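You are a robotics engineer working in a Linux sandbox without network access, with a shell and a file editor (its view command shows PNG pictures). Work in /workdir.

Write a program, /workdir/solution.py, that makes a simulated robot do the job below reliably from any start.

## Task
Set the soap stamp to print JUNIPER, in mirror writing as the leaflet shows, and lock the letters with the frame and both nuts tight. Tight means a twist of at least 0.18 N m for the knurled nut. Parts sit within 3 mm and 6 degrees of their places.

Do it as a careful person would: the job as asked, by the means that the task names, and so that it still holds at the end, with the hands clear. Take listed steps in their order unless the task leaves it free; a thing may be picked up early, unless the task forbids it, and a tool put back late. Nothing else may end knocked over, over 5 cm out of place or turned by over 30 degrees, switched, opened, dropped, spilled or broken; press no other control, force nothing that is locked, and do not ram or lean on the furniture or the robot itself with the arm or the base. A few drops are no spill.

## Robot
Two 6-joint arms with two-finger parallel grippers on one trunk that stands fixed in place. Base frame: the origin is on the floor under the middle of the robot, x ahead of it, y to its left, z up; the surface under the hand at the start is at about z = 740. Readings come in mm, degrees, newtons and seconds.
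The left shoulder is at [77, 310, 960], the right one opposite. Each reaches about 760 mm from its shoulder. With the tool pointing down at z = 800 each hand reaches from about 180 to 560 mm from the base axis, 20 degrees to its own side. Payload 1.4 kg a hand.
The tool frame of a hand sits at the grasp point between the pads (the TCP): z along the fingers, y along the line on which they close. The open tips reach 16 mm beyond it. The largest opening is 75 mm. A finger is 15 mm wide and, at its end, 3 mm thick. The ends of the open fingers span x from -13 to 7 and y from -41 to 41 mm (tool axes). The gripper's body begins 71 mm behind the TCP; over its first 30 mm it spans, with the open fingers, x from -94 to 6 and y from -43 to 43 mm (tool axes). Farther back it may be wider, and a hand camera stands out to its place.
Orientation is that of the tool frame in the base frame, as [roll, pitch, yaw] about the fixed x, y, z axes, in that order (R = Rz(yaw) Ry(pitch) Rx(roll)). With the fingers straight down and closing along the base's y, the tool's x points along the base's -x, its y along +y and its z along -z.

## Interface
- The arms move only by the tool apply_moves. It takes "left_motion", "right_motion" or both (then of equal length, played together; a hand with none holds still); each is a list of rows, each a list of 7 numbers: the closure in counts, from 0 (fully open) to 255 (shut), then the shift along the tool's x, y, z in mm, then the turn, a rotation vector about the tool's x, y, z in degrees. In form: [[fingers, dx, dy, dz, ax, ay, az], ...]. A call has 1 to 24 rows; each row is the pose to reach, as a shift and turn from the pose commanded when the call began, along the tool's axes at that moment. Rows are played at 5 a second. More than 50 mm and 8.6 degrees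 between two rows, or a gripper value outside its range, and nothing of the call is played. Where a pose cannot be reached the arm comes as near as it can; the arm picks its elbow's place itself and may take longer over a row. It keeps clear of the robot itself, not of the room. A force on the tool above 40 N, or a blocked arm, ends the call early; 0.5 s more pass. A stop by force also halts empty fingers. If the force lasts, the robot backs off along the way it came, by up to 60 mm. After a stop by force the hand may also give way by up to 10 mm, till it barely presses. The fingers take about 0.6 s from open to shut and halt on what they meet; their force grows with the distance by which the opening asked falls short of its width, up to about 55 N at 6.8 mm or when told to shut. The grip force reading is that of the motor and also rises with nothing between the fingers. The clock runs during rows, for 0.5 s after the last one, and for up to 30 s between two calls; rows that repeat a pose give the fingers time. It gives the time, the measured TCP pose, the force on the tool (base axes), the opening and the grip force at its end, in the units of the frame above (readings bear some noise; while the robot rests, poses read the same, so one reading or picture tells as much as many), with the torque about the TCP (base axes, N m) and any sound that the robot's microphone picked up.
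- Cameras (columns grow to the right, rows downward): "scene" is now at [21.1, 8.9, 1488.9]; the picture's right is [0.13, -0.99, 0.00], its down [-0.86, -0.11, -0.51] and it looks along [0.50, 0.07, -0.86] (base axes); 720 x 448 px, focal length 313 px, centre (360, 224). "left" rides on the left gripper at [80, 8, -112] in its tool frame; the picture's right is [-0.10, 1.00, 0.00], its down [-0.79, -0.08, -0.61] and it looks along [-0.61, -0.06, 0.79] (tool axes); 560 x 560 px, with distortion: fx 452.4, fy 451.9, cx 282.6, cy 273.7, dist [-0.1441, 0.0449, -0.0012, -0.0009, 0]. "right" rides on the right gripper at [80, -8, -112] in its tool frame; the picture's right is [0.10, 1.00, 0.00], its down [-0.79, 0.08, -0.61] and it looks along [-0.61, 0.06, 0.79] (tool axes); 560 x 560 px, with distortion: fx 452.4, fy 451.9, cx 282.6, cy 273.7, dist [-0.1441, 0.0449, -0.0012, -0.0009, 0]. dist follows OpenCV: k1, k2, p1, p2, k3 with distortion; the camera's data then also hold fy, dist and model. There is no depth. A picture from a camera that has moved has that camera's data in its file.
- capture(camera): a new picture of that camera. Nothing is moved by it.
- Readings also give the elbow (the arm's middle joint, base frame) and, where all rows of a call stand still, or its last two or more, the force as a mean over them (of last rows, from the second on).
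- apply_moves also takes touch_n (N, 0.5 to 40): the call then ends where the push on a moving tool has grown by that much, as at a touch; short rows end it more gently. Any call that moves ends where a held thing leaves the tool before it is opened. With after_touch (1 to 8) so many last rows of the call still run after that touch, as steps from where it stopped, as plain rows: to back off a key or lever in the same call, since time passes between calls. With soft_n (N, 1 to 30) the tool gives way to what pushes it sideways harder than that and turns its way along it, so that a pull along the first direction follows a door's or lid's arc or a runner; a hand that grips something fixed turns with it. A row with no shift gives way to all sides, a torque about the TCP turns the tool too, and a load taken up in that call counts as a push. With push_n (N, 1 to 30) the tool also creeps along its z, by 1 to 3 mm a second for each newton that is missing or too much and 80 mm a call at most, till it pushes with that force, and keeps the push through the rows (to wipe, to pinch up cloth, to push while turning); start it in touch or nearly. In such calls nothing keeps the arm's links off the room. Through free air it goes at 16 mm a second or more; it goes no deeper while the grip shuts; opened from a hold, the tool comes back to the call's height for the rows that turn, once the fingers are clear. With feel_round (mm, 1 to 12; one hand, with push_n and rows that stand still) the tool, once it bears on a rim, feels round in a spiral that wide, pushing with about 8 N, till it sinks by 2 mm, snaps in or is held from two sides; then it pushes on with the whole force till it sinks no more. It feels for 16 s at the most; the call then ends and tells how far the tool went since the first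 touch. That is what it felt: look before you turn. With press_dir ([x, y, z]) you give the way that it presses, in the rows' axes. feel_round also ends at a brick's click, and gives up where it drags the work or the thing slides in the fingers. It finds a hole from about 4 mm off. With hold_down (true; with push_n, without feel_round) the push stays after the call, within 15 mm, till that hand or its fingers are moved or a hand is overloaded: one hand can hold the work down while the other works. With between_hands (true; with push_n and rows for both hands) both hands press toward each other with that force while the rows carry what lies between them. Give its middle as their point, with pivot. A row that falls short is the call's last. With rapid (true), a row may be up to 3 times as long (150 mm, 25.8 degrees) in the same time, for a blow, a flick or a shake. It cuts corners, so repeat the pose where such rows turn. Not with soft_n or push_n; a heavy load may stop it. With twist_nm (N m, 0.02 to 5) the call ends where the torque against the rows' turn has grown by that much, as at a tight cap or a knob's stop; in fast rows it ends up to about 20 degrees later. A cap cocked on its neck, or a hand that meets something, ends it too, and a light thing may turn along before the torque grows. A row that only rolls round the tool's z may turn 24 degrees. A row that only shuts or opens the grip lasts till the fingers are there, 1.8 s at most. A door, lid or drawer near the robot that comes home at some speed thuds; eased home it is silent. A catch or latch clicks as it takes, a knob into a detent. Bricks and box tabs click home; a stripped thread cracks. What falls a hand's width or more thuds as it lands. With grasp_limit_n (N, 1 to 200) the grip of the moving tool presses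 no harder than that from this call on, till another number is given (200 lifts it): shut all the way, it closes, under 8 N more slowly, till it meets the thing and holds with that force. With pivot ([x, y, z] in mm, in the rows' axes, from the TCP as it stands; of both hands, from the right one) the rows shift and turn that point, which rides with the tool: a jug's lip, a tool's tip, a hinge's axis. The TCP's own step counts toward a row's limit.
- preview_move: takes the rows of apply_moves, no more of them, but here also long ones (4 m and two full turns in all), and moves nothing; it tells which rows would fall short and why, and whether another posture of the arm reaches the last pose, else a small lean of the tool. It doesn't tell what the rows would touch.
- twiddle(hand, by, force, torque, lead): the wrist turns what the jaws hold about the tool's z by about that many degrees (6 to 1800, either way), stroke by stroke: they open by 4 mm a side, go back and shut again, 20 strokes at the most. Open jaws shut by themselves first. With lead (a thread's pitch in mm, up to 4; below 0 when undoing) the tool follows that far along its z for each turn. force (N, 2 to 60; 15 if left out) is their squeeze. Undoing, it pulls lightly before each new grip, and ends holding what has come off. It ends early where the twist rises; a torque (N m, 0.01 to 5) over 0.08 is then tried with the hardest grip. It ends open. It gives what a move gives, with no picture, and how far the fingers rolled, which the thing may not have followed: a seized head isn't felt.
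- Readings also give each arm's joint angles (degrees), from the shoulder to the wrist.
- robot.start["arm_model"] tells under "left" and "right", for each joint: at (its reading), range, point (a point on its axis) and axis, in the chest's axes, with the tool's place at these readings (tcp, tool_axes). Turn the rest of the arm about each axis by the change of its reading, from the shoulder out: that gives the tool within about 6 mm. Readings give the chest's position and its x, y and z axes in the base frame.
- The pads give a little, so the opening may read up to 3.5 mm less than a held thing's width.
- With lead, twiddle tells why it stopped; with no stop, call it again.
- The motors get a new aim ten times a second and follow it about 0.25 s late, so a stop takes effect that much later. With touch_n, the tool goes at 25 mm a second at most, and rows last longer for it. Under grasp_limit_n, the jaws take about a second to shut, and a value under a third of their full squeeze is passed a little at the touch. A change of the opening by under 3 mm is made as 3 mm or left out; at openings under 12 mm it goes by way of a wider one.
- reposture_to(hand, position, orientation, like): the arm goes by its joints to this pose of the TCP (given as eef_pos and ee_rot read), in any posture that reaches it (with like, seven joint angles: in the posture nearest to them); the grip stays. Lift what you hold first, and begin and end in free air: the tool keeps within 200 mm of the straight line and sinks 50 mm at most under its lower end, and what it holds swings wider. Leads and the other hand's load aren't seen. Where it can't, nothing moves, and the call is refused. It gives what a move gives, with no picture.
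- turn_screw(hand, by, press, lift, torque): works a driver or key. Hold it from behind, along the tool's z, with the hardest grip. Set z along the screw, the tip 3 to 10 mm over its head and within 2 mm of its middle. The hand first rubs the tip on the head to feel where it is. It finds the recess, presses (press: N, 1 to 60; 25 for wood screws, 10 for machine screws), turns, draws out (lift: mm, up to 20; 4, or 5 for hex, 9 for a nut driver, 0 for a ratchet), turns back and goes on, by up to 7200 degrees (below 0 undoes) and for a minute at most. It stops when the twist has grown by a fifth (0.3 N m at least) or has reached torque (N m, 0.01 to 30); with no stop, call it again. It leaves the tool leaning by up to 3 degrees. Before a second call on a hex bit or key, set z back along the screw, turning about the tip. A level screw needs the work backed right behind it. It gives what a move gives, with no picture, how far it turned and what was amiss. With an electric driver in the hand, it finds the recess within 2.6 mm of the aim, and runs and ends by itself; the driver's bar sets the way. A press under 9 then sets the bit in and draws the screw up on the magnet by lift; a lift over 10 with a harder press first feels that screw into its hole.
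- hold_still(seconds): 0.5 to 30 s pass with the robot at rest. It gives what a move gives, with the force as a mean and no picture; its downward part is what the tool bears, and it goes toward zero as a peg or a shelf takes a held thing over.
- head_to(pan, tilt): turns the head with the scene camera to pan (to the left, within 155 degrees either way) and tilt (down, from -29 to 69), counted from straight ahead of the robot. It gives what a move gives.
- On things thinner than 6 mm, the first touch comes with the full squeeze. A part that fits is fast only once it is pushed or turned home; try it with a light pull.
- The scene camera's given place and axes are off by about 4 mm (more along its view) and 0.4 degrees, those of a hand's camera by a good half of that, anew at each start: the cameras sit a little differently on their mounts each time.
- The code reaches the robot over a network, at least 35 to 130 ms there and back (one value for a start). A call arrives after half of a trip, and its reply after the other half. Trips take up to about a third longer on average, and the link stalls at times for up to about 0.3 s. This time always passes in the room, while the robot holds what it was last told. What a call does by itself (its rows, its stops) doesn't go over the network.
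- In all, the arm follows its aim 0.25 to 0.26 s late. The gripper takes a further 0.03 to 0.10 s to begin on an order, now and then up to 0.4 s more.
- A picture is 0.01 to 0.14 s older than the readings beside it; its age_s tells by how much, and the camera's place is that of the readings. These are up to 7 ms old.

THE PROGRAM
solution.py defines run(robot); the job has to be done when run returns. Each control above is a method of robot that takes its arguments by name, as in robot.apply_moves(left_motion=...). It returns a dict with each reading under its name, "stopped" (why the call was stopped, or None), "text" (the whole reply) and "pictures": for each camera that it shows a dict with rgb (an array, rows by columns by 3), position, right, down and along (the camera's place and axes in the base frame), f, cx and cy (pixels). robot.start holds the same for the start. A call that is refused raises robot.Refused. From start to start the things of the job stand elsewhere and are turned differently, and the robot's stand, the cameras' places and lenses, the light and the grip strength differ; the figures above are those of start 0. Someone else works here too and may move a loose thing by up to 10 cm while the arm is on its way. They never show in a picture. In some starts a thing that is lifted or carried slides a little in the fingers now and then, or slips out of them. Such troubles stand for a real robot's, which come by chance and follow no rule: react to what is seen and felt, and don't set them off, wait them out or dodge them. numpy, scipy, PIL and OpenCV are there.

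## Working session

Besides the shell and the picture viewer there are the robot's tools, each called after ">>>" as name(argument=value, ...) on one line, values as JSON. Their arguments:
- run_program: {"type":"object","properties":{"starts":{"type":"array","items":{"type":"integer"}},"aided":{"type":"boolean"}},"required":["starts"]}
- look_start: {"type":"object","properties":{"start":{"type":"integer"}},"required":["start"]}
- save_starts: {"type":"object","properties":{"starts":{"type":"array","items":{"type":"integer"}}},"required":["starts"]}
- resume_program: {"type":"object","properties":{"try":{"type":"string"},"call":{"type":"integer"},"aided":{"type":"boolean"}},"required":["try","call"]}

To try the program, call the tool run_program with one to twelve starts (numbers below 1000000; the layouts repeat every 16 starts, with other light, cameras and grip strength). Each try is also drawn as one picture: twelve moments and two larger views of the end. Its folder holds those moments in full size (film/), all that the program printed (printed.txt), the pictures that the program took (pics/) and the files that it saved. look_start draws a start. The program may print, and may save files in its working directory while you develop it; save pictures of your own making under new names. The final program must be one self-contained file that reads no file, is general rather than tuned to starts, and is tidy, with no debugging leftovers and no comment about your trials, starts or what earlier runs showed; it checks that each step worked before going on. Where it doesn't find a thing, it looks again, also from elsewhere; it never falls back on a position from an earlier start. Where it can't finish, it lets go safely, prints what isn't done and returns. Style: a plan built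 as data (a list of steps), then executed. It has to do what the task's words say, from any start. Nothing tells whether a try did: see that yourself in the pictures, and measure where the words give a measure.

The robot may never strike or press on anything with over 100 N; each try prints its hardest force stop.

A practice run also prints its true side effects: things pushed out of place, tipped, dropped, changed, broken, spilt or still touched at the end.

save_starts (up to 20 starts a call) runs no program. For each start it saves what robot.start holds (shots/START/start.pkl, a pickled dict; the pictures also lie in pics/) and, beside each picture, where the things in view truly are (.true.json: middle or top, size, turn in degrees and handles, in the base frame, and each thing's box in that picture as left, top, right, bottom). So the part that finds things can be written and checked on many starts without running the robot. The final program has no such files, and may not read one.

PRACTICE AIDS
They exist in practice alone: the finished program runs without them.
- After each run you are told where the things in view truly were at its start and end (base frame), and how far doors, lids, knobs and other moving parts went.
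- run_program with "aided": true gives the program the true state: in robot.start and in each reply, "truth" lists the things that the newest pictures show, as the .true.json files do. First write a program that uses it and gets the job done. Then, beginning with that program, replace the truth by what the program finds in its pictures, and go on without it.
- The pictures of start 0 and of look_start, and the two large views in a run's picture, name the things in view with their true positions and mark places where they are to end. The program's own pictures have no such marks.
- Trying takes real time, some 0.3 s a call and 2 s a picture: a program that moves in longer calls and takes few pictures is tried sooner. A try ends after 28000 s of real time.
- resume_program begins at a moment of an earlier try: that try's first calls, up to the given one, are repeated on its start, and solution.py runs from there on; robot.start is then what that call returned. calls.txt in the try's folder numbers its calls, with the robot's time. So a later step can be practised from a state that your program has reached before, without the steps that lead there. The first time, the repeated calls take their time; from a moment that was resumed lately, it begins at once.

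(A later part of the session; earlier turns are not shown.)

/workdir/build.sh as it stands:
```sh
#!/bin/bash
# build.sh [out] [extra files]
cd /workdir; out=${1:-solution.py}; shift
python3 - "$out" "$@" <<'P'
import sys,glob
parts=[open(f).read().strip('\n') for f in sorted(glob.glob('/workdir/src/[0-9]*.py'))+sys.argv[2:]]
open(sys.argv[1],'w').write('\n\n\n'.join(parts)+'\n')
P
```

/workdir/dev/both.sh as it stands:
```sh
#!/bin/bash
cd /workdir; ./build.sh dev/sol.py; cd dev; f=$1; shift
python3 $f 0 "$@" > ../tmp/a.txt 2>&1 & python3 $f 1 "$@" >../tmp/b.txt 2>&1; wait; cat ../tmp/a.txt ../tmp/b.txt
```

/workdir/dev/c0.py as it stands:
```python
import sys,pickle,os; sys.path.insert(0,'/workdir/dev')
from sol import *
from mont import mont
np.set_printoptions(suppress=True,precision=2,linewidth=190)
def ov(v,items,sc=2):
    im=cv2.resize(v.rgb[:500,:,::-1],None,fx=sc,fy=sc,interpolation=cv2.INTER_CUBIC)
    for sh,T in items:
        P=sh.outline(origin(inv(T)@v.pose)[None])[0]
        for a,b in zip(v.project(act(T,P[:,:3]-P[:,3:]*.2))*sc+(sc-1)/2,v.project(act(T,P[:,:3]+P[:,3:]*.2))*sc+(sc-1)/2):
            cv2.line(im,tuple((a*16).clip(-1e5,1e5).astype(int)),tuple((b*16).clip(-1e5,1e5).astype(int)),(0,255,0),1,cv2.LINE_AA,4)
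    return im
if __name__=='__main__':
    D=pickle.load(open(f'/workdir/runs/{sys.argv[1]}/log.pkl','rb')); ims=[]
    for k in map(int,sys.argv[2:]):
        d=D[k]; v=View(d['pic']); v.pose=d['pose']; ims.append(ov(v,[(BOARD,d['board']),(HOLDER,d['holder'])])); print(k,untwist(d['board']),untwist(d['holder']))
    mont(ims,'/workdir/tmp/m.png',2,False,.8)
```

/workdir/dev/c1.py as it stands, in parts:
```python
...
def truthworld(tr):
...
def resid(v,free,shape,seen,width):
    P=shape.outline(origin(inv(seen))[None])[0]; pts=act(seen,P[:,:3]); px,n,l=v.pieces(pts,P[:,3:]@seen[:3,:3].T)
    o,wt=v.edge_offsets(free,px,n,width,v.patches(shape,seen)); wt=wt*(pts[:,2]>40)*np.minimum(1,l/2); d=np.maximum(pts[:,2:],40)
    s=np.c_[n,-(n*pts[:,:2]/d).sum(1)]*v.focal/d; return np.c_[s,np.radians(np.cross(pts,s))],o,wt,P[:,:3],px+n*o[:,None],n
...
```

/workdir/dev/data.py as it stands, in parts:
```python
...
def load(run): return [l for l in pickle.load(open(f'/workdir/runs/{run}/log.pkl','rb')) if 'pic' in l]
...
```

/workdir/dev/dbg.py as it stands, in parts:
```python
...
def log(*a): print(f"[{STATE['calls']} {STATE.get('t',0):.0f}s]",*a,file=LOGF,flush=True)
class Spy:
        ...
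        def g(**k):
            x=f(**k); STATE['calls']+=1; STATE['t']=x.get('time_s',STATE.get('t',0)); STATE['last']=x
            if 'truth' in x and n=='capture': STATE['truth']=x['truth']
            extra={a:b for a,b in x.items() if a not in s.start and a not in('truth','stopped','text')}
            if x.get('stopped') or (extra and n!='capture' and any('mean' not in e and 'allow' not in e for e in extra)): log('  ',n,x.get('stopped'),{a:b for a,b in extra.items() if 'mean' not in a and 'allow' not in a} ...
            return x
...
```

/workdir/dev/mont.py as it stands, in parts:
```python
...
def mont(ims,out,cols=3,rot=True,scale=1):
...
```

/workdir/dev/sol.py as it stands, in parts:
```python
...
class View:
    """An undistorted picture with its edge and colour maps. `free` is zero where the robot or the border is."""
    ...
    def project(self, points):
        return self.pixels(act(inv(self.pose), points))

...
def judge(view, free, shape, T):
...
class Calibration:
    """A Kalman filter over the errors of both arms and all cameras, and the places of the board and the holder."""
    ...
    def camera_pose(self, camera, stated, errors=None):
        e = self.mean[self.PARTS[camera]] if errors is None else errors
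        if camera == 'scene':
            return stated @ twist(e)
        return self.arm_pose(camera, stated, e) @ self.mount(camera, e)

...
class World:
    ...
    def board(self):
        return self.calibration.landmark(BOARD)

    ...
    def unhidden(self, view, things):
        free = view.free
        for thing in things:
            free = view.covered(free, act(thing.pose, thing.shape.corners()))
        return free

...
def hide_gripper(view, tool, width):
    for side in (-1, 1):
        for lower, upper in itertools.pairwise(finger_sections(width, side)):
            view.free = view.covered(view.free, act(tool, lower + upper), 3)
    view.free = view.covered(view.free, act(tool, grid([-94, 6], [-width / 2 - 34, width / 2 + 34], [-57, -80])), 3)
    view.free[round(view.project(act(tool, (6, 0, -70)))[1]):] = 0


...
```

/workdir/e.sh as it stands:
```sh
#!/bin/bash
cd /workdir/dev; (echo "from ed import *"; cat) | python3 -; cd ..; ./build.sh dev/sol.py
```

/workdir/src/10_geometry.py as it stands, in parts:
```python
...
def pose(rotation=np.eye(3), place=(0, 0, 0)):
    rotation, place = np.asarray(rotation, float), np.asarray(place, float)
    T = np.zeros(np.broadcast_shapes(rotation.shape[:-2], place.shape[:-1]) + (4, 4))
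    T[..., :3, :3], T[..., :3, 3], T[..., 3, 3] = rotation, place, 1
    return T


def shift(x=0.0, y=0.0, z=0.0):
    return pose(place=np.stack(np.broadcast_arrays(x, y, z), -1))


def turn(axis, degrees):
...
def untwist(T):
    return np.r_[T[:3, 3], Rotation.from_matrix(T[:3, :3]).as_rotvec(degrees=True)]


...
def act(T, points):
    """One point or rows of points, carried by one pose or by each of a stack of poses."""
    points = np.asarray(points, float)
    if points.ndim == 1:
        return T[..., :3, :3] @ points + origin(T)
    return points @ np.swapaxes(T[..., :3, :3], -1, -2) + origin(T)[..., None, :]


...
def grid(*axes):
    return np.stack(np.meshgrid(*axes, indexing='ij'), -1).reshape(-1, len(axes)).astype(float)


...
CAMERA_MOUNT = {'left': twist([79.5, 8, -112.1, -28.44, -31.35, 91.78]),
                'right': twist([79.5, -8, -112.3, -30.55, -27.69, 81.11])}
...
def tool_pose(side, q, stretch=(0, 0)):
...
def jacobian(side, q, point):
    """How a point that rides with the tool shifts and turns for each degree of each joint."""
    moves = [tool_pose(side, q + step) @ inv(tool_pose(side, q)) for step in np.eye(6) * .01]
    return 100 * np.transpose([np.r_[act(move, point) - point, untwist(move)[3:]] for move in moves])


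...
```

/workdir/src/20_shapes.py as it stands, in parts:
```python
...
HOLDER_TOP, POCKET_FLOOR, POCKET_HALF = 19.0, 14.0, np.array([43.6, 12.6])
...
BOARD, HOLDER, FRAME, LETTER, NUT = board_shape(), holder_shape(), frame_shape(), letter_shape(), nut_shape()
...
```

View /workdir/tmp/m.png

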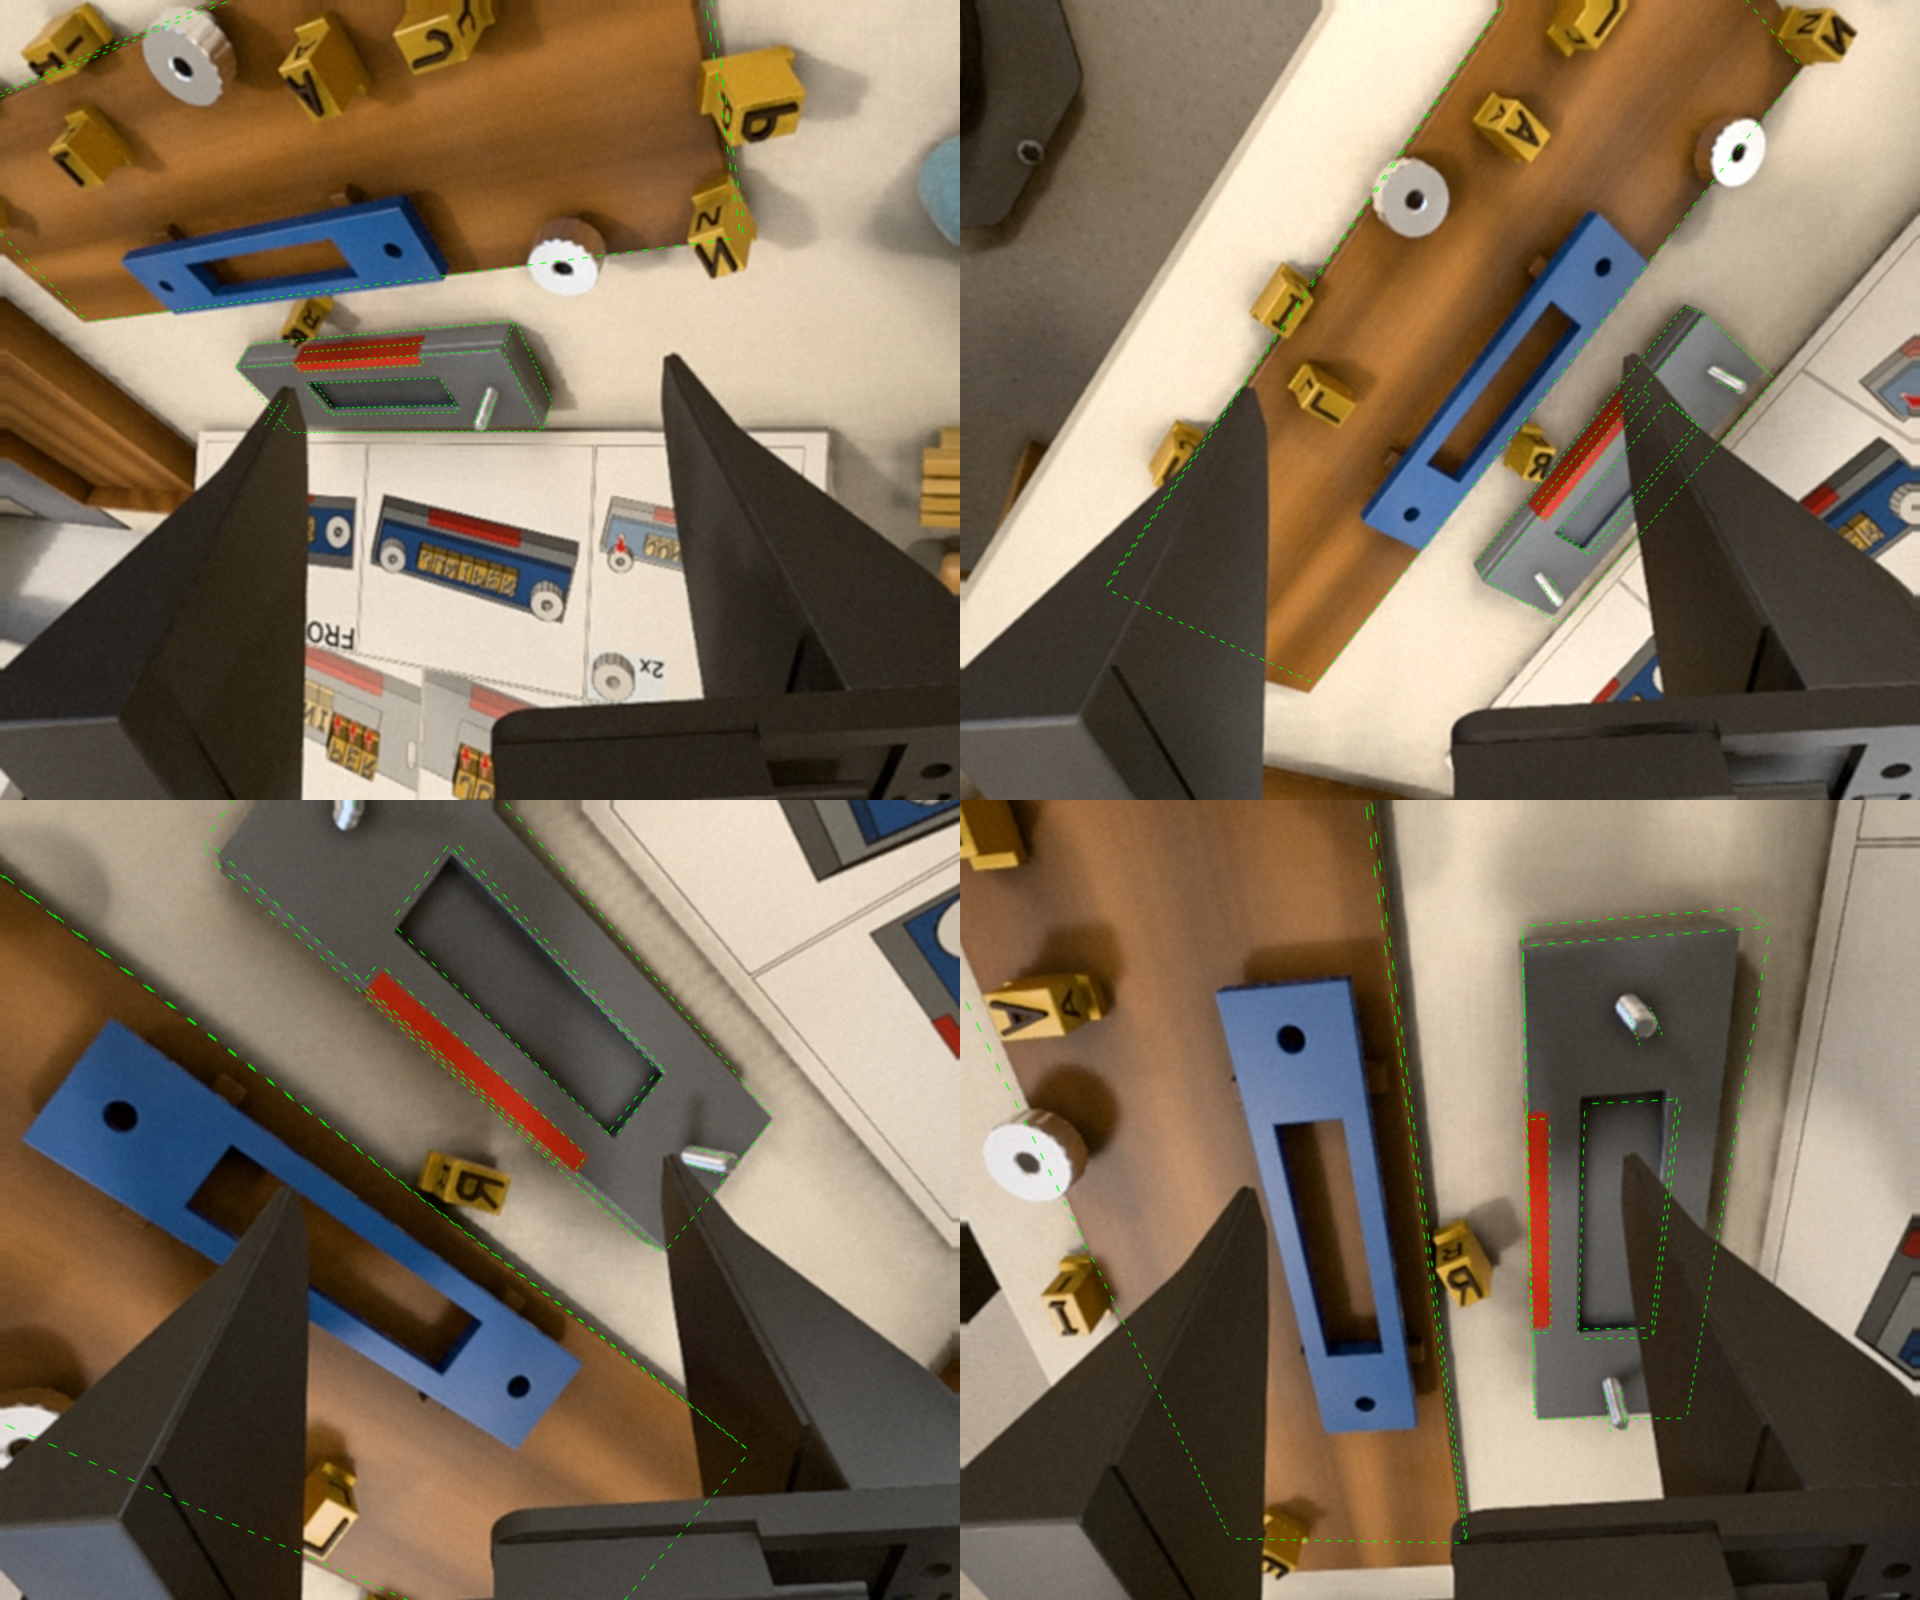

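```bash
cd /workdir && ./e.sh <<'E'
rep("""[('shade', grid([-85, 85], [-28.1, 28.1], [0, HOLDER_TOP])),
                     ('warmth', np.r_""","[('warmth', np.r_")
rep(", shade=-np.log(light + 40))",")")
E
cat > dev/c4.py <<'E'
# batch fit with re-association
from c1 import *
run=['015_start6','015_start8'][int(sys.argv[1])]
D=pickle.load(open(f'/workdir/runs/{run}/log.pkl','rb')); w=truthworld(max((d['truth'] for d in D),key=len)); C=w.calibration; N=len(D)
V=[]
for d in D:
    v=View(d['pic']); v.pose=w.board@inv(d['board'])@d['pose']; hide_gripper(v,v.pose@inv(CAMERA_MOUNT['left']),75); v.free=cv2.erode(v.free,np.ones((7,7),np.uint8)); V.append(v)
H0=w.holder; B0=w.board
G=23; x=np.zeros(G+6*N); sig=np.r_[C.ARM_SPREAD[:20],.5,.5,.4,np.tile([.3]*6,N)]
def cam(k,y): return C.camera_pose('left',D[k]['q'],np.r_[y[:20],y[G:]])
def seen(k,y): c=inv(cam(k,y)); return c@B0,c@H0@shift(y[20],y[21])@turn('z',y[22])
for it,width in enumerate([0,0,0,5,4,3,2.5,2,1.9,1.5,1.2,1,1,1]):
    A=np.diag(1/sig**2); b=-x/sig**2; st=[]; obs=[]
    for k,v in enumerate(V):
        idx=np.r_[:G,G+6*k:G+6*k+6]; y=x[idx]; S=seen(k,y)
        ch=np.array([[untwist(s1@inv(s0))*1e3 for s0,s1 in zip(S,seen(k,y+e))] for e in np.eye(G+6)*1e-3])
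        if width: v.pose=cam(k,y)
        free=w.unhidden(v,w.things); row=[]; ob=[]
        for j,sh in enumerate((BOARD,HOLDER)):
            if width:
                J,o,wt,P,px,n=resid(v,free,sh,S[j],width); row+=[wt.sum(),np.sqrt(wt@o**2/(wt.sum()+1e-9)),judge(v,free,sh,v.pose@S[j]).edges]; ob.append((J,o,wt,P,px,n,S[j])); wt=wt*.5/max(1,width)**2
            else: J=np.eye(6); o=untwist(inv(v.pose)@(B0,H0)[j]@inv(S[j])); wt=np.array([1,1,1,20,20,20.])*(k>3)
            J=J@ch[:,j].T; A[np.ix_(idx,idx)]+=J.T@(J*wt[:,None]); b[idx]+=J.T@(wt*o)
        st.append(row); obs.append(ob)
    x+=np.linalg.solve(A,b)
print(x[:G]); cov=np.sqrt(np.diag(inv(A))); print(cov[:G]); P=x[G:].reshape(-1,6); print(P.std(0),cov[G:].reshape(-1,6).mean(0))
for k in range(N): print(k,P[k],D[k]['lead'].round().astype(int),np.array(st[k]))
pickle.dump([dict(q=d['q'],aim=d['aim'],lead=d['lead'],pose=v.pose,board=B0,holder=H0@shift(x[20],x[21])@turn('z',x[22]),obs=o,x=x) for d,v,o in zip(D,V,obs)],open(f'/workdir/tmp/free_{run}.pkl','wb'))
E
dev/both.sh c4.py
```

```text
[ 0.67  0.23 -0.4   0.19  2.37  2.03 -0.2  -0.25 -0.23  0.1  -0.06  0.01  1.   -0.32  0.65  0.37 -1.12 -0.07 -0.02 -0.07 -0.37  0.66  0.07]
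[0.14 0.35 0.31 0.31 0.17 0.24 1.11 0.96 2.15 0.18 0.22 0.1  0.83 0.83 0.5  0.66 0.92 0.07 0.13 0.16 0.2  0.04 0.03]
[0.14 0.09 0.07 0.08 0.08 0.09] [0.12 0.14 0.19 0.2  0.18 0.15]
0 [-0.11 -0.17  0.02  0.14  0.06  0.04] [ 1  1 -1 -1 -1 -1] [ 43.21   0.42   0.75 172.63   0.58   0.59]
1 [ 0.07 -0.2   0.1   0.09  0.13  0.05] [ 1 -1  1 -1  1  1] [ 90.37   0.8    0.72 180.64   0.62   0.69]
2 [-0.12 -0.03  0.12 -0.11  0.06 -0.09] [ 1  1 -1  1  1  1] [ 57.02   0.6    0.73 204.22   0.44   0.71]
3 [ 0.19 -0.09  0.01  0.04  0.03  0.11] [-1 -1  1  0 -1 -1] [ 52.95   0.38   0.83 140.46   0.53   0.63]
4 [ 0.14 -0.05  0.02  0.1   0.17 -0.16] [-1  1 -1 -1 -1  1] [116.54   0.31   0.88 210.44   0.43   0.69]
5 [-0.07 -0.01  0.03 -0.   -0.11  0.11] [ 1 -1  1 -1  1 -1] [ 92.78   0.62   0.73 159.55   0.53   0.7 ]
6 [-0.1   0.04  0.04  0.01 -0.06  0.03] [ 1  1  1 -1  1 -1] [ 34.29   0.59   0.66 163.63   0.6    0.65]
7 [ 0.2  -0.   -0.11  0.11 -0.01  0.07] [-1 -1  1 -1 -1 -1] [ 62.55   0.52   0.73 155.11   0.53   0.63]
8 [ 0.18  0.02  0.05 -0.23  0.02  0.15] [-1  1 -1  1 -1 -1] [ 92.19   0.4    0.8  197.19   0.49   0.79]
9 [-0.22  0.07  0.07 -0.01 -0.12  0.01] [ 1 -1  1  1  1  1] [ 39.24   0.38   0.8  178.37   0.51   0.62]
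10 [-0.23  0.06  0.03 -0.08 -0.01 -0.08] [ 1 -1  1 -1 -1  1] [ 35.04   0.65   0.71 160.49   0.49   0.63]
11 [ 0.14 -0.01 -0.    0.01  0.06 -0.12] [-1  1 -1  1 -1 -1] [ 44.62   0.23   0.93 202.27   0.46   0.65]
12 [-0.06 -0.02  0.06 -0.02  0.04  0.13] [ 1 -1  1 -1  1 -1] [ 53.72   0.28   0.79 179.1    0.52   0.63]
13 [-0.08  0.1  -0.01 -0.05 -0.03 -0.08] [ 1  1 -1 -1  1 -1] [ 54.84   0.6    0.61 195.28   0.46   0.85]
14 [ 0.21 -0.04 -0.1   0.07 -0.09 -0.  ] [-1 -1  1 -1 -1 -1] [ 64.67   0.52   0.72 155.78   0.53   0.64]
15 [-0.02  0.04 -0.08  0.03  0.13  0.09] [ 1 -1 -1 -1 -1 -1] [ 72.19   0.47   0.76 156.35   0.56   0.61]
16 [-0.   -0.06 -0.14  0.09  0.09 -0.1 ] [ 1  1  1 -1  1  1] [ 28.67   0.59   0.7  177.54   0.55   0.66]
17 [ 0.14 -0.08  0.13 -0.14  0.13 -0.08] [-1 -1  1 -1 -1  1] [ 16.46   0.13   0.97 204.71   0.46   0.77]
18 [ 0.21 -0.04  0.11 -0.15  0.04  0.04] [-1 -1  1  1  1  1] [ 13.56   0.1    0.97 186.92   0.48   0.73]
19 [-0.17 -0.03 -0.04  0.04 -0.03  0.04] [ 1  1  1 -1  1 -1] [ 12.47   0.17   0.96 178.04   0.44   0.76]
20 [ 0.02  0.11 -0.01 -0.02 -0.06 -0.01] [-1 -1  1 -1 -1  1] [ 18.04   0.29   0.52 213.77   0.4    0.69]
21 [ 0.1   0.14 -0.04  0.06 -0.05 -0.03] [-1 -1 -1 -1  1 -1] [ 17.27   0.38   0.53 196.54   0.48   0.63]
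22 [-0.15  0.17 -0.1  -0.03  0.04 -0.03] [ 1 -1  1  1  1  1] [ 12.25   0.35   0.39 207.87   0.42   0.67]
23 [-0.21  0.06 -0.07 -0.06 -0.05 -0.01] [ 1  1 -1  1  1 -1] [ 28.83   0.41   0.8  192.62   0.48   0.63]
24 [ 0.15  0.06 -0.09 -0.07 -0.07 -0.01] [-1  1  1  1  1  1] [ 34.32   0.41   0.8  180.75   0.48   0.61]
25 [-0.15  0.13  0.01  0.06 -0.05  0.04] [ 1 -1  1 -1  1  1] [ 36.33   0.4    0.83 181.12   0.47   0.62]
26 [-0.1   0.09 -0.01  0.01 -0.11  0.18] [ 1 -1  1 -1  1 -1] [ 23.77   0.81   0.55 155.31   0.54   0.7 ]
27 [ 0.16  0.01  0.    0.01  0.02 -0.05] [-1  1 -1 -1 -1  1] [ 21.88   0.77   0.57 174.1    0.54   0.72]
28 [-0.11  0.1  -0.01 -0.02  0.05  0.11] [ 1 -1  1 -1 -1 -1] [ 19.56   1.     0.56 168.83   0.55   0.7 ]
29 [ 0.01 -0.13  0.02  0.06 -0.04 -0.2 ] [-1 -1  1 -1 -1 -1] [ 31.69   0.45   0.73 166.59   0.59   0.6 ]
30 [-0.07 -0.06 -0.05  0.03  0.06 -0.08] [ 1 -1  1 -1  1  1] [ 33.92   0.54   0.76 172.1    0.59   0.61]
31 [ 0.1  -0.15  0.01  0.05 -0.12 -0.  ] [-1 -1 -1 -1  1 -1] [ 36.24   0.35   0.73 211.71   0.56   0.66]
[ 0.41 -0.19 -0.14  0.06  0.87  5.76 -0.12  3.17 -2.6   0.36 -0.24 -0.01  0.67 -0.19 -2.67 -1.92 -1.91  0.07 -0.08  0.01  0.28  0.86  0.01]
[0.14 0.31 0.33 0.34 0.17 0.23 1.12 0.95 2.23 0.18 0.19 0.1  0.76 0.83 0.5  0.68 0.9  0.07 0.13 0.16 0.14 0.04 0.03]
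[0.15 0.09 0.06 0.08 0.07 0.09] [0.12 0.14 0.2  0.19 0.17 0.15]
0 [-0.26 -0.13  0.07  0.15 -0.04 -0.12] [ 1  1 -1 -1 -1 -1] [ 95.78   0.26   0.8  225.5    0.43   0.68]
1 [-0.03 -0.27 -0.01  0.09  0.05  0.12] [ 1 -1  1  1  1  1] [115.03   0.34   0.88 165.97   0.51   0.65]
2 [ 0.06 -0.06  0.06  0.02  0.16  0.11] [ 1  1 -1 -1  1  1] [122.32   0.66   0.79 178.68   0.43   0.67]
3 [ 0.18 -0.12 -0.04 -0.07 -0.09  0.06] [-1  1 -1  1  1  1] [ 88.17   0.56   0.82 213.04   0.43   0.73]
4 [-0.04  0.   -0.05 -0.06  0.01  0.23] [ 1 -1  1  1 -1 -1] [ 96.86   0.53   0.85 101.68   0.54   0.64]
5 [ 0.12 -0.02  0.03  0.01 -0.01 -0.02] [-1  1 -1 -1 -1  1] [ 79.52   0.29   0.91 197.95   0.45   0.64]
6 [-0.17  0.03 -0.06 -0.06 -0.04 -0.04] [ 1  1 -1  1  1  1] [ 31.83   0.24   0.85 193.37   0.45   0.65]
7 [ 0.16  0.05 -0.06  0.05 -0.03  0.08] [-1 -1  1 -1 -1  1] [ 11.25   0.63   0.55 179.1    0.53   0.59]
8 [-0.11  0.06  0.02 -0.12 -0.01  0.04] [ 1 -1  1 -1  1 -1] [ 48.33   0.41   0.69 175.37   0.49   0.81]
9 [-0.09  0.06 -0.02 -0.02  0.02 -0.02] [ 1  1 -1  1  1 -1] [ 68.34   0.58   0.77 172.66   0.52   0.76]
10 [-0.24  0.13 -0.03 -0.01 -0.13 -0.04] [ 1 -1  1 -1  1  1] [ 32.88   0.48   0.83 161.19   0.45   0.64]
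11 [-0.19  0.12  0.01 -0.12 -0.1  -0.19] [ 1 -1 -1  1 -1  1] [ 19.71   0.32   0.85 235.71   0.38   0.79]
12 [ 0.14  0.12 -0.08 -0.09  0.06 -0.01] [-1 -1  1  1 -1 -1] [ 69.93   0.44   0.79 168.88   0.56   0.58]
13 [-0.2   0.06  0.04  0.06 -0.03 -0.07] [ 1 -1  1 -1  1  1] [ 41.49   0.23   0.86 199.42   0.43   0.65]
14 [-0.12  0.09 -0.1  -0.06  0.   -0.05] [ 1 -1  1 -1  1  1] [  1.77   0.88   0.58 244.4    0.38   0.79]
15 [ 0.15 -0.08 -0.07 -0.02 -0.06 -0.08] [-1  1  1 -1  1  1] [  0.9    0.31   0.65 244.32   0.36   0.79]
16 [-0.12  0.09 -0.06 -0.08  0.02 -0.03] [ 1 -1 -1  1  1  1] [  0.     0.     0.   245.42   0.36   0.79]
17 [-0.08 -0.05 -0.   -0.11  0.03 -0.04] [ 1 -1  1  0  1 -1] [ 43.73   0.41   0.88 235.98   0.34   0.79]
18 [ 0.19 -0.06 -0.02 -0.1  -0.08 -0.08] [-1  1 -1 -1  1 -1] [ 30.47   0.43   0.88 240.81   0.36   0.79]
19 [ 0.17 -0.12  0.   -0.1   0.04 -0.07] [-1  1 -1  1 -1 -1] [ 30.52   0.48   0.81 228.73   0.36   0.77]
20 [-0.14 -0.   -0.07  0.06 -0.04  0.14] [ 1  1 -1  1  1 -1] [ 49.24   0.43   0.87 172.15   0.48   0.62]
21 [-0.15 -0.06 -0.02  0.15  0.01  0.05] [ 1  1 -1 -1 -1  1] [ 52.01   0.34   0.9  163.97   0.47   0.6 ]
22 [-0.17  0.09 -0.01  0.01 -0.06  0.01] [ 1 -1 -1 -1  1 -1] [ 47.85   0.44   0.84 174.19   0.4    0.66]
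23 [ 0.12 -0.02  0.02 -0.01 -0.01 -0.  ] [-1  1 -1  1 -1 -1] [ 81.92   0.45   0.8  174.03   0.59   0.75]
24 [ 0.2  -0.03  0.1   0.06 -0.02  0.07] [-1 -1 -1 -1  1 -1] [ 89.43   0.43   0.85 170.96   0.54   0.65]
25 [-0.11  0.05  0.07 -0.03  0.15 -0.  ] [ 1 -1  1  1 -1 -1] [ 92.64   0.42   0.86 177.27   0.61   0.73]
26 [ 0.09  0.04  0.05  0.08  0.03 -0.08] [-1 -1  1 -1 -1  1] [ 27.76   0.28   0.78 193.33   0.44   0.66]
27 [ 0.06 -0.    0.06  0.05 -0.01 -0.09] [-1  1 -1 -1 -1 -1] [ 20.36   0.32   0.76 190.5    0.45   0.66]
28 [ 0.09  0.   -0.06 -0.07 -0.04 -0.04] [-1  1  1  1 -1 -1] [ 28.03   0.29   0.82 175.37   0.48   0.63]
29 [ 0.12 -0.    0.08  0.11  0.05  0.07] [-1 -1  1 -1 -1 -1] [ 29.82   0.75   0.65 181.91   0.5    0.66]
30 [0.19 0.06 0.08 0.02 0.06 0.06] [-1 -1 -1 -1  1 -1] [ 25.47   0.71   0.58 190.79   0.5    0.62]
31 [ 0.19 -0.05  0.06  0.21  0.14  0.15] [-1 -1 -1 -1  1  1] [ 10.47   0.69   0.49 189.     0.58   0.59]
```

```bash
cd /workdir/dev && cat > c5.py <<'E'
# linear analysis on stored observations: extra features, ML play, edge offsets
from c1 import *
from scipy.optimize import minimize
C=Calibration(); Z=[]
def grav(q):
    T=tool_pose('left',q); J=jacobian('left',q,act(T,(-25,0,-110))); return -J[2]*57.3/100
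def feats(d):
    q=d['q']; g=grav(q); s=lambda a:math.sin(math.radians(a)); F={}
    for j in range(6): F[f'lead{j+1}']=(j,d['lead'][j])
    for j in (1,2,3,4,5): F[f'g{j+1}']=(j,g[j])
    for j in (3,4,5): F[f'sg{j+1}']=(j,np.tanh(g[j]*20))
    F['u2']=(1,s(q[1])); F['f3']=(2,s(q[1]+q[2]-14))
    return F
for r,run in enumerate(['015_start6','015_start8']):
    for d in pickle.load(open(f'/workdir/tmp/free_{run}.pkl','rb')): d['r']=r; d['k']=sum(z['r']==r for z in Z); Z.append(d)
names=list(feats(Z[0])); NF=len(names)
# edge groups of holder/board
keys={}
def ekey(j,p):
    sh=(BOARD,HOLDER)[j]; i=np.where(norm(sh.edges[:,:3]-p,axis=1)<1e-6)[0]
    if not len(i): return (j,2,float(np.sign(p[0])*68),0.)
    ax=abs(sh.edges[i[0],3:]).argmax(); return (j,int(ax))+tuple(float(a) for a in np.delete(p,ax).round(1))
for d in Z:
    x=d['x']; y=np.r_[x[:23],x[23+6*d['k']:29+6*d['k']]]
    def seen(y): c=inv(C.camera_pose('left',d['q'],np.r_[y[:20],y[23:]])); return c@d['board'],c@d['holder']@shift(y[20]-x[20],y[21]-x[21])@turn('z',y[22]-x[22])
    S=seen(y); ch=np.array([[untwist(s1@inv(s0))*1e3 for s0,s1 in zip(S,seen(y+e))] for e in np.eye(29)*1e-3])
    J=np.vstack([o[0]@ch[:,j].T for j,o in enumerate(d['obs'])]); o=np.concatenate([o[1] for o in d['obs']])+J@y; wt=np.concatenate([o[2] for o in d['obs']])*1.0
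    d['E']=[(keys.setdefault(ekey(j,p),len(keys)),np.delete(jj[:3]@ob[6][:3,:3],ekey(j,p)[1])) for j,ob in enumerate(d['obs']) for p,jj in zip(ob[3],ob[0])]
    d['J'],d['o'],d['wt']=J,o,wt
NE=2*len(keys); NG=46+NF+NE
for d in Z:
    J=d['J']; M=np.zeros((len(J),NG+6)); M[:,23*d['r']:23*d['r']+23]=J[:,:23]; M[:,NG:]=J[:,23:]
    for i,(j,val) in enumerate(feats(d).values()): M[:,46+i]=J[:,23+j]*val
    for i,(e,jj) in enumerate(d['E']): M[i,46+NF+2*e:48+NF+2*e]=jj
    M=np.c_[M,d['o']]; d['H']=M.T@(M*d['wt'][:,None]); d['M']=M
def solve(play,fs,es):
    sig=np.r_[np.tile(np.r_[C.ARM_SPREAD[:20],.3,.3,.3],2),fs,np.full(NE,es)]; A=np.diag(np.r_[1/sig**2,0]); ld=2*np.log(sig).sum(); g=np.r_[:NG,NG+6]; p=np.r_[NG:NG+6]
    for d in Z:
        H=d['H']; P=H[np.ix_(p,p)]+np.diag(1/play**2); A+=H[np.ix_(g,g)]-H[np.ix_(g,p)]@np.linalg.solve(P,H[np.ix_(p,g)]); ld+=np.linalg.slogdet(P)[1]+2*np.log(play).sum()
    x=np.linalg.solve(A[:-1,:-1],A[:-1,-1]); return A[-1,-1]-x@A[:-1,-1]+ld+np.linalg.slogdet(A[:-1,:-1])[1],x,A
for fs,es in [(np.full(NF,1e-4),1e-4),(np.full(NF,.2),1e-4),(np.full(NF,.2),.4)]:
    r=minimize(lambda u:solve(np.exp(u),fs,es)[0],np.log(np.full(6,.1)),method='L-BFGS-B',options=dict(maxiter=15,eps=1e-3),bounds=[(-5,0)]*6); v,x,A=solve(np.exp(r.x),fs,es); sd=np.sqrt(np.diag(inv(A[:-1,:-1])))
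    print('nll %.1f'%v,'play',np.exp(r.x).round(3).tolist()); print('  ',{n:'%.2f±%.2f'%(a,b) for n,a,b in zip(names,x[46:],sd[46:]) if abs(a)>1.5*b}); print('  ',x[:23]); print('  ',x[23:46])
cnt=np.zeros(len(keys)); ss=cnt.copy(); n=cnt.copy()
for d in Z:
    p=np.r_[NG:NG+6]; H=d['H']; pl=np.linalg.solve(H[np.ix_(p,p)]+np.diag(np.exp(-2*r.x)),H[p,-1]-H[p,:NG]@x); res=d['M']@np.r_[-x,-pl,1]
    for (e,_),a,b in zip(d['E'],d['wt'],res): cnt[e]+=a; ss[e]+=a*b*b; n[e]+=a>0
for k,e in sorted(keys.items()):
    if cnt[e]>40: print(k,x[46+NF+2*e:48+NF+2*e],int(cnt[e]),'w %.2f rms %.2f'%(cnt[e]/n[e],np.sqrt(ss[e]/cnt[e])))
E
time python3 c5.py
```

```text
nll 4935.9 play [0.149, 0.061, 0.007, 0.085, 0.038, 0.087]
   {}
   [ 0.64  0.41 -0.69  0.36  2.39  2.01 -1.21 -0.11 -1.74  0.06 -0.12 -0.04  2.14 -0.79  0.54  0.31 -0.94 -0.06  0.01 -0.04 -0.48  0.63  0.07]
   [ 0.3   0.12 -0.54  0.21  0.91  5.66 -1.84  3.35 -2.88  0.29 -0.26 -0.04  1.42 -0.35 -2.81 -2.32 -1.63  0.05 -0.09  0.    0.25  0.85  0.01]
nll 4707.8 play [0.027, 0.033, 0.007, 0.057, 0.031, 0.054]
   {'lead1': '-0.15±0.00', 'lead2': '-0.05±0.01', 'lead3': '-0.02±0.01', 'lead4': '-0.07±0.01', 'lead5': '-0.05±0.01', 'lead6': '-0.03±0.01', 'g2': '0.17±0.06', 'g3': '-0.14±0.09', 'g5': '0.26±0.12', 'sg4': '0.04±0.02', 'sg5': '0.04±0.02', 'f3': '0.25±0.16'}
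   [ 0.62 -0.3  -0.27  0.33  2.35  1.96 -0.42 -0.58 -2.29 -0.04 -0.38 -0.05  1.32 -0.12  0.68  0.83 -1.42 -0.    0.04 -0.02 -0.42  0.63  0.08]
   [ 0.25 -0.77 -0.14  0.31  0.86  5.6  -2.01  3.03 -3.47  0.17 -0.49 -0.01  1.13  1.05 -2.77 -2.53 -1.16  0.13 -0.09  0.01  0.3   0.86  0.01]
nll 3920.1 play [0.02, 0.022, 0.007, 0.053, 0.039, 0.037]
   {'lead1': '-0.15±0.00', 'lead2': '-0.05±0.01', 'lead3': '-0.02±0.01', 'lead4': '-0.07±0.01', 'lead5': '-0.06±0.01', 'lead6': '-0.03±0.01', 'g2': '0.12±0.05', 'g5': '0.28±0.12', 'sg4': '0.04±0.02', 'sg5': '0.04±0.02', 'f3': '0.24±0.15'}
   [ 0.56 -0.04 -0.23 -0.01  2.34  1.89 -0.69 -1.35 -0.63 -0.05 -0.46 -0.05  0.03 -0.01  0.74  0.99 -1.14  0.03  0.05 -0.02 -0.3   0.13  0.06]
   [ 0.19 -0.57 -0.2   0.12  0.85  5.54 -1.69  2.14 -2.71  0.19 -0.45 -0.02  0.28  0.21 -2.75 -2.36 -1.18  0.1  -0.09  0.01  0.05  0.46  0.01]
(0, 0, -60.0, 0.0) [-0.15  0.99] 245 w 0.74 rms 0.27
(0, 0, -60.0, 8.0) [-0.14 -0.3 ] 541 w 0.82 rms 0.32
(0, 0, 60.0, 0.0) [-0.36  0.53] 444 w 0.69 rms 0.52
(0, 0, 60.0, 8.0) [-0.36 -0.32] 1474 w 0.79 rms 0.47
(0, 1, -190.0, 8.0) [-0.05  0.01] 78 w 0.90 rms 0.27
(0, 1, 190.0, 8.0) [ 0.17 -0.46] 176 w 0.94 rms 0.19
(1, 0, -28.4, 11.0) [ 0.31 -0.35] 94 w 0.33 rms 0.87
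(1, 0, -28.4, 19.4) [-0.06 -0.17] 1052 w 0.94 rms 0.18
(1, 0, -28.1, 0.0) [ 0.73 -0.97] 645 w 0.38 rms 0.88
(1, 0, -28.1, 19.0) [ 0.08 -0.31] 848 w 0.63 rms 0.56
(1, 0, -22.0, 19.4) [-0.06 -0.03] 1216 w 0.98 rms 0.11
(1, 0, -12.6, 14.0) [-0.03  1.35] 87 w 0.58 rms 0.60
(1, 0, -12.6, 19.0) [ 0.1  -0.06] 1119 w 0.83 rms 0.23
(1, 0, 12.6, 14.0) [ 0.2  -0.18] 733 w 0.78 rms 0.34
(1, 0, 12.6, 19.0) [-0.17 -0.33] 969 w 0.86 rms 0.22
(1, 0, 28.1, 0.0) [-0.3   0.14] 108 w 0.87 rms 0.31
(1, 0, 28.1, 19.0) [ 0.13 -0.26] 1608 w 0.81 rms 0.31
(1, 1, -85.0, 0.0) [0.2  0.69] 83 w 0.40 rms 0.85
(1, 1, -85.0, 19.0) [0.05 0.2 ] 464 w 0.69 rms 0.46
(1, 1, -43.6, 14.0) [ 0.04 -0.18] 111 w 0.79 rms 0.45
(1, 1, -43.6, 19.0) [ 0.17 -0.09] 317 w 0.87 rms 0.34
(1, 1, -40.0, 19.4) [-0.07 -0.06] 95 w 0.91 rms 0.24
(1, 1, 40.0, 19.4) [0.08 0.09] 105 w 0.91 rms 0.19
(1, 1, 43.6, 14.0) [-0.13  0.09] 163 w 0.80 rms 0.48
(1, 1, 43.6, 19.0) [-0.06 -0.24] 318 w 0.92 rms 0.26
(1, 1, 85.0, 19.0) [0.02 0.  ] 539 w 0.75 rms 0.37
(1, 2, -85.0, -28.1) [0.1  0.21] 164 w 0.63 rms 0.41
(1, 2, -85.0, 28.1) [ 0.08 -0.22] 59 w 0.70 rms 0.29
(1, 2, -68.0, 0.0) [ 0.06 -0.12] 353 w 0.56 rms 0.78
(1, 2, 68.0, 0.0) [-0.11  0.01] 409 w 0.62 rms 0.73
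(1, 2, 85.0, -28.1) [-0.06  0.32] 220 w 0.80 rms 0.26
real	0m11.130s
user	0m18.811s
sys	0m0.120s
```

```bash
cd /workdir/dev && cat > c6.py <<'E'
from c1 import *
ims=[]
for run,ks in [('015_start6',(2,4,11)),('015_start8',(2,5,12))]:
  D=pickle.load(open(f'/workdir/runs/{run}/log.pkl','rb')); F=pickle.load(open(f'/workdir/tmp/free_{run}.pkl','rb'))
  for k in ks:
    v=View(D[k]['pic']); v.pose=F[k]['pose']; v.rgb=(255*(v.rgb/255.)**.7).astype(np.uint8); im=ov(v,[(BOARD,F[k]['board']),(HOLDER,F[k]['holder'])],4); u=(v.project(act(F[k]['holder'],(-40,-25,10)))*4).astype(int).clip(300,1700); ims.append(im[u[1]-180:u[1]+180,u[0]-300:u[0]+300])
mont(ims,'/workdir/tmp/m.png',3,False,1)
E
python3 c6.py; sed -e "s/for j in range(6): F\[f'lead{j+1}'\]=(j,d\['lead'\]\[j\])/for j in range(6): F[f'lead{j+1}']=(j,d['lead'][j]); F[f'lag{j+1}']=(j,(d['aim']-q)[j]\/USUAL_LAG[j]); F[f'dl{j+1}']=(j,d['lead'][j]*(d['r']-.5))/" -e 's/for fs,es in \[.*\]:/for fs,es in [(np.full(NF,.2),.4)]:/' c5.py > c5b.py; python3 c5b.py | head -2
```

```text
nll 3971.4 play [0.021, 0.022, 0.007, 0.052, 0.038, 0.038]
   {'lead1': '-0.16±0.01', 'dl3': '-0.02±0.01', 'lag4': '-0.04±0.02', 'dl4': '-0.03±0.02', 'lead5': '-0.04±0.03', 'lead6': '-0.05±0.02', 'g2': '0.11±0.06', 'g5': '0.26±0.12', 'sg4': '0.05±0.02', 'sg5': '0.04±0.02', 'f3': '0.25±0.15'}
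```

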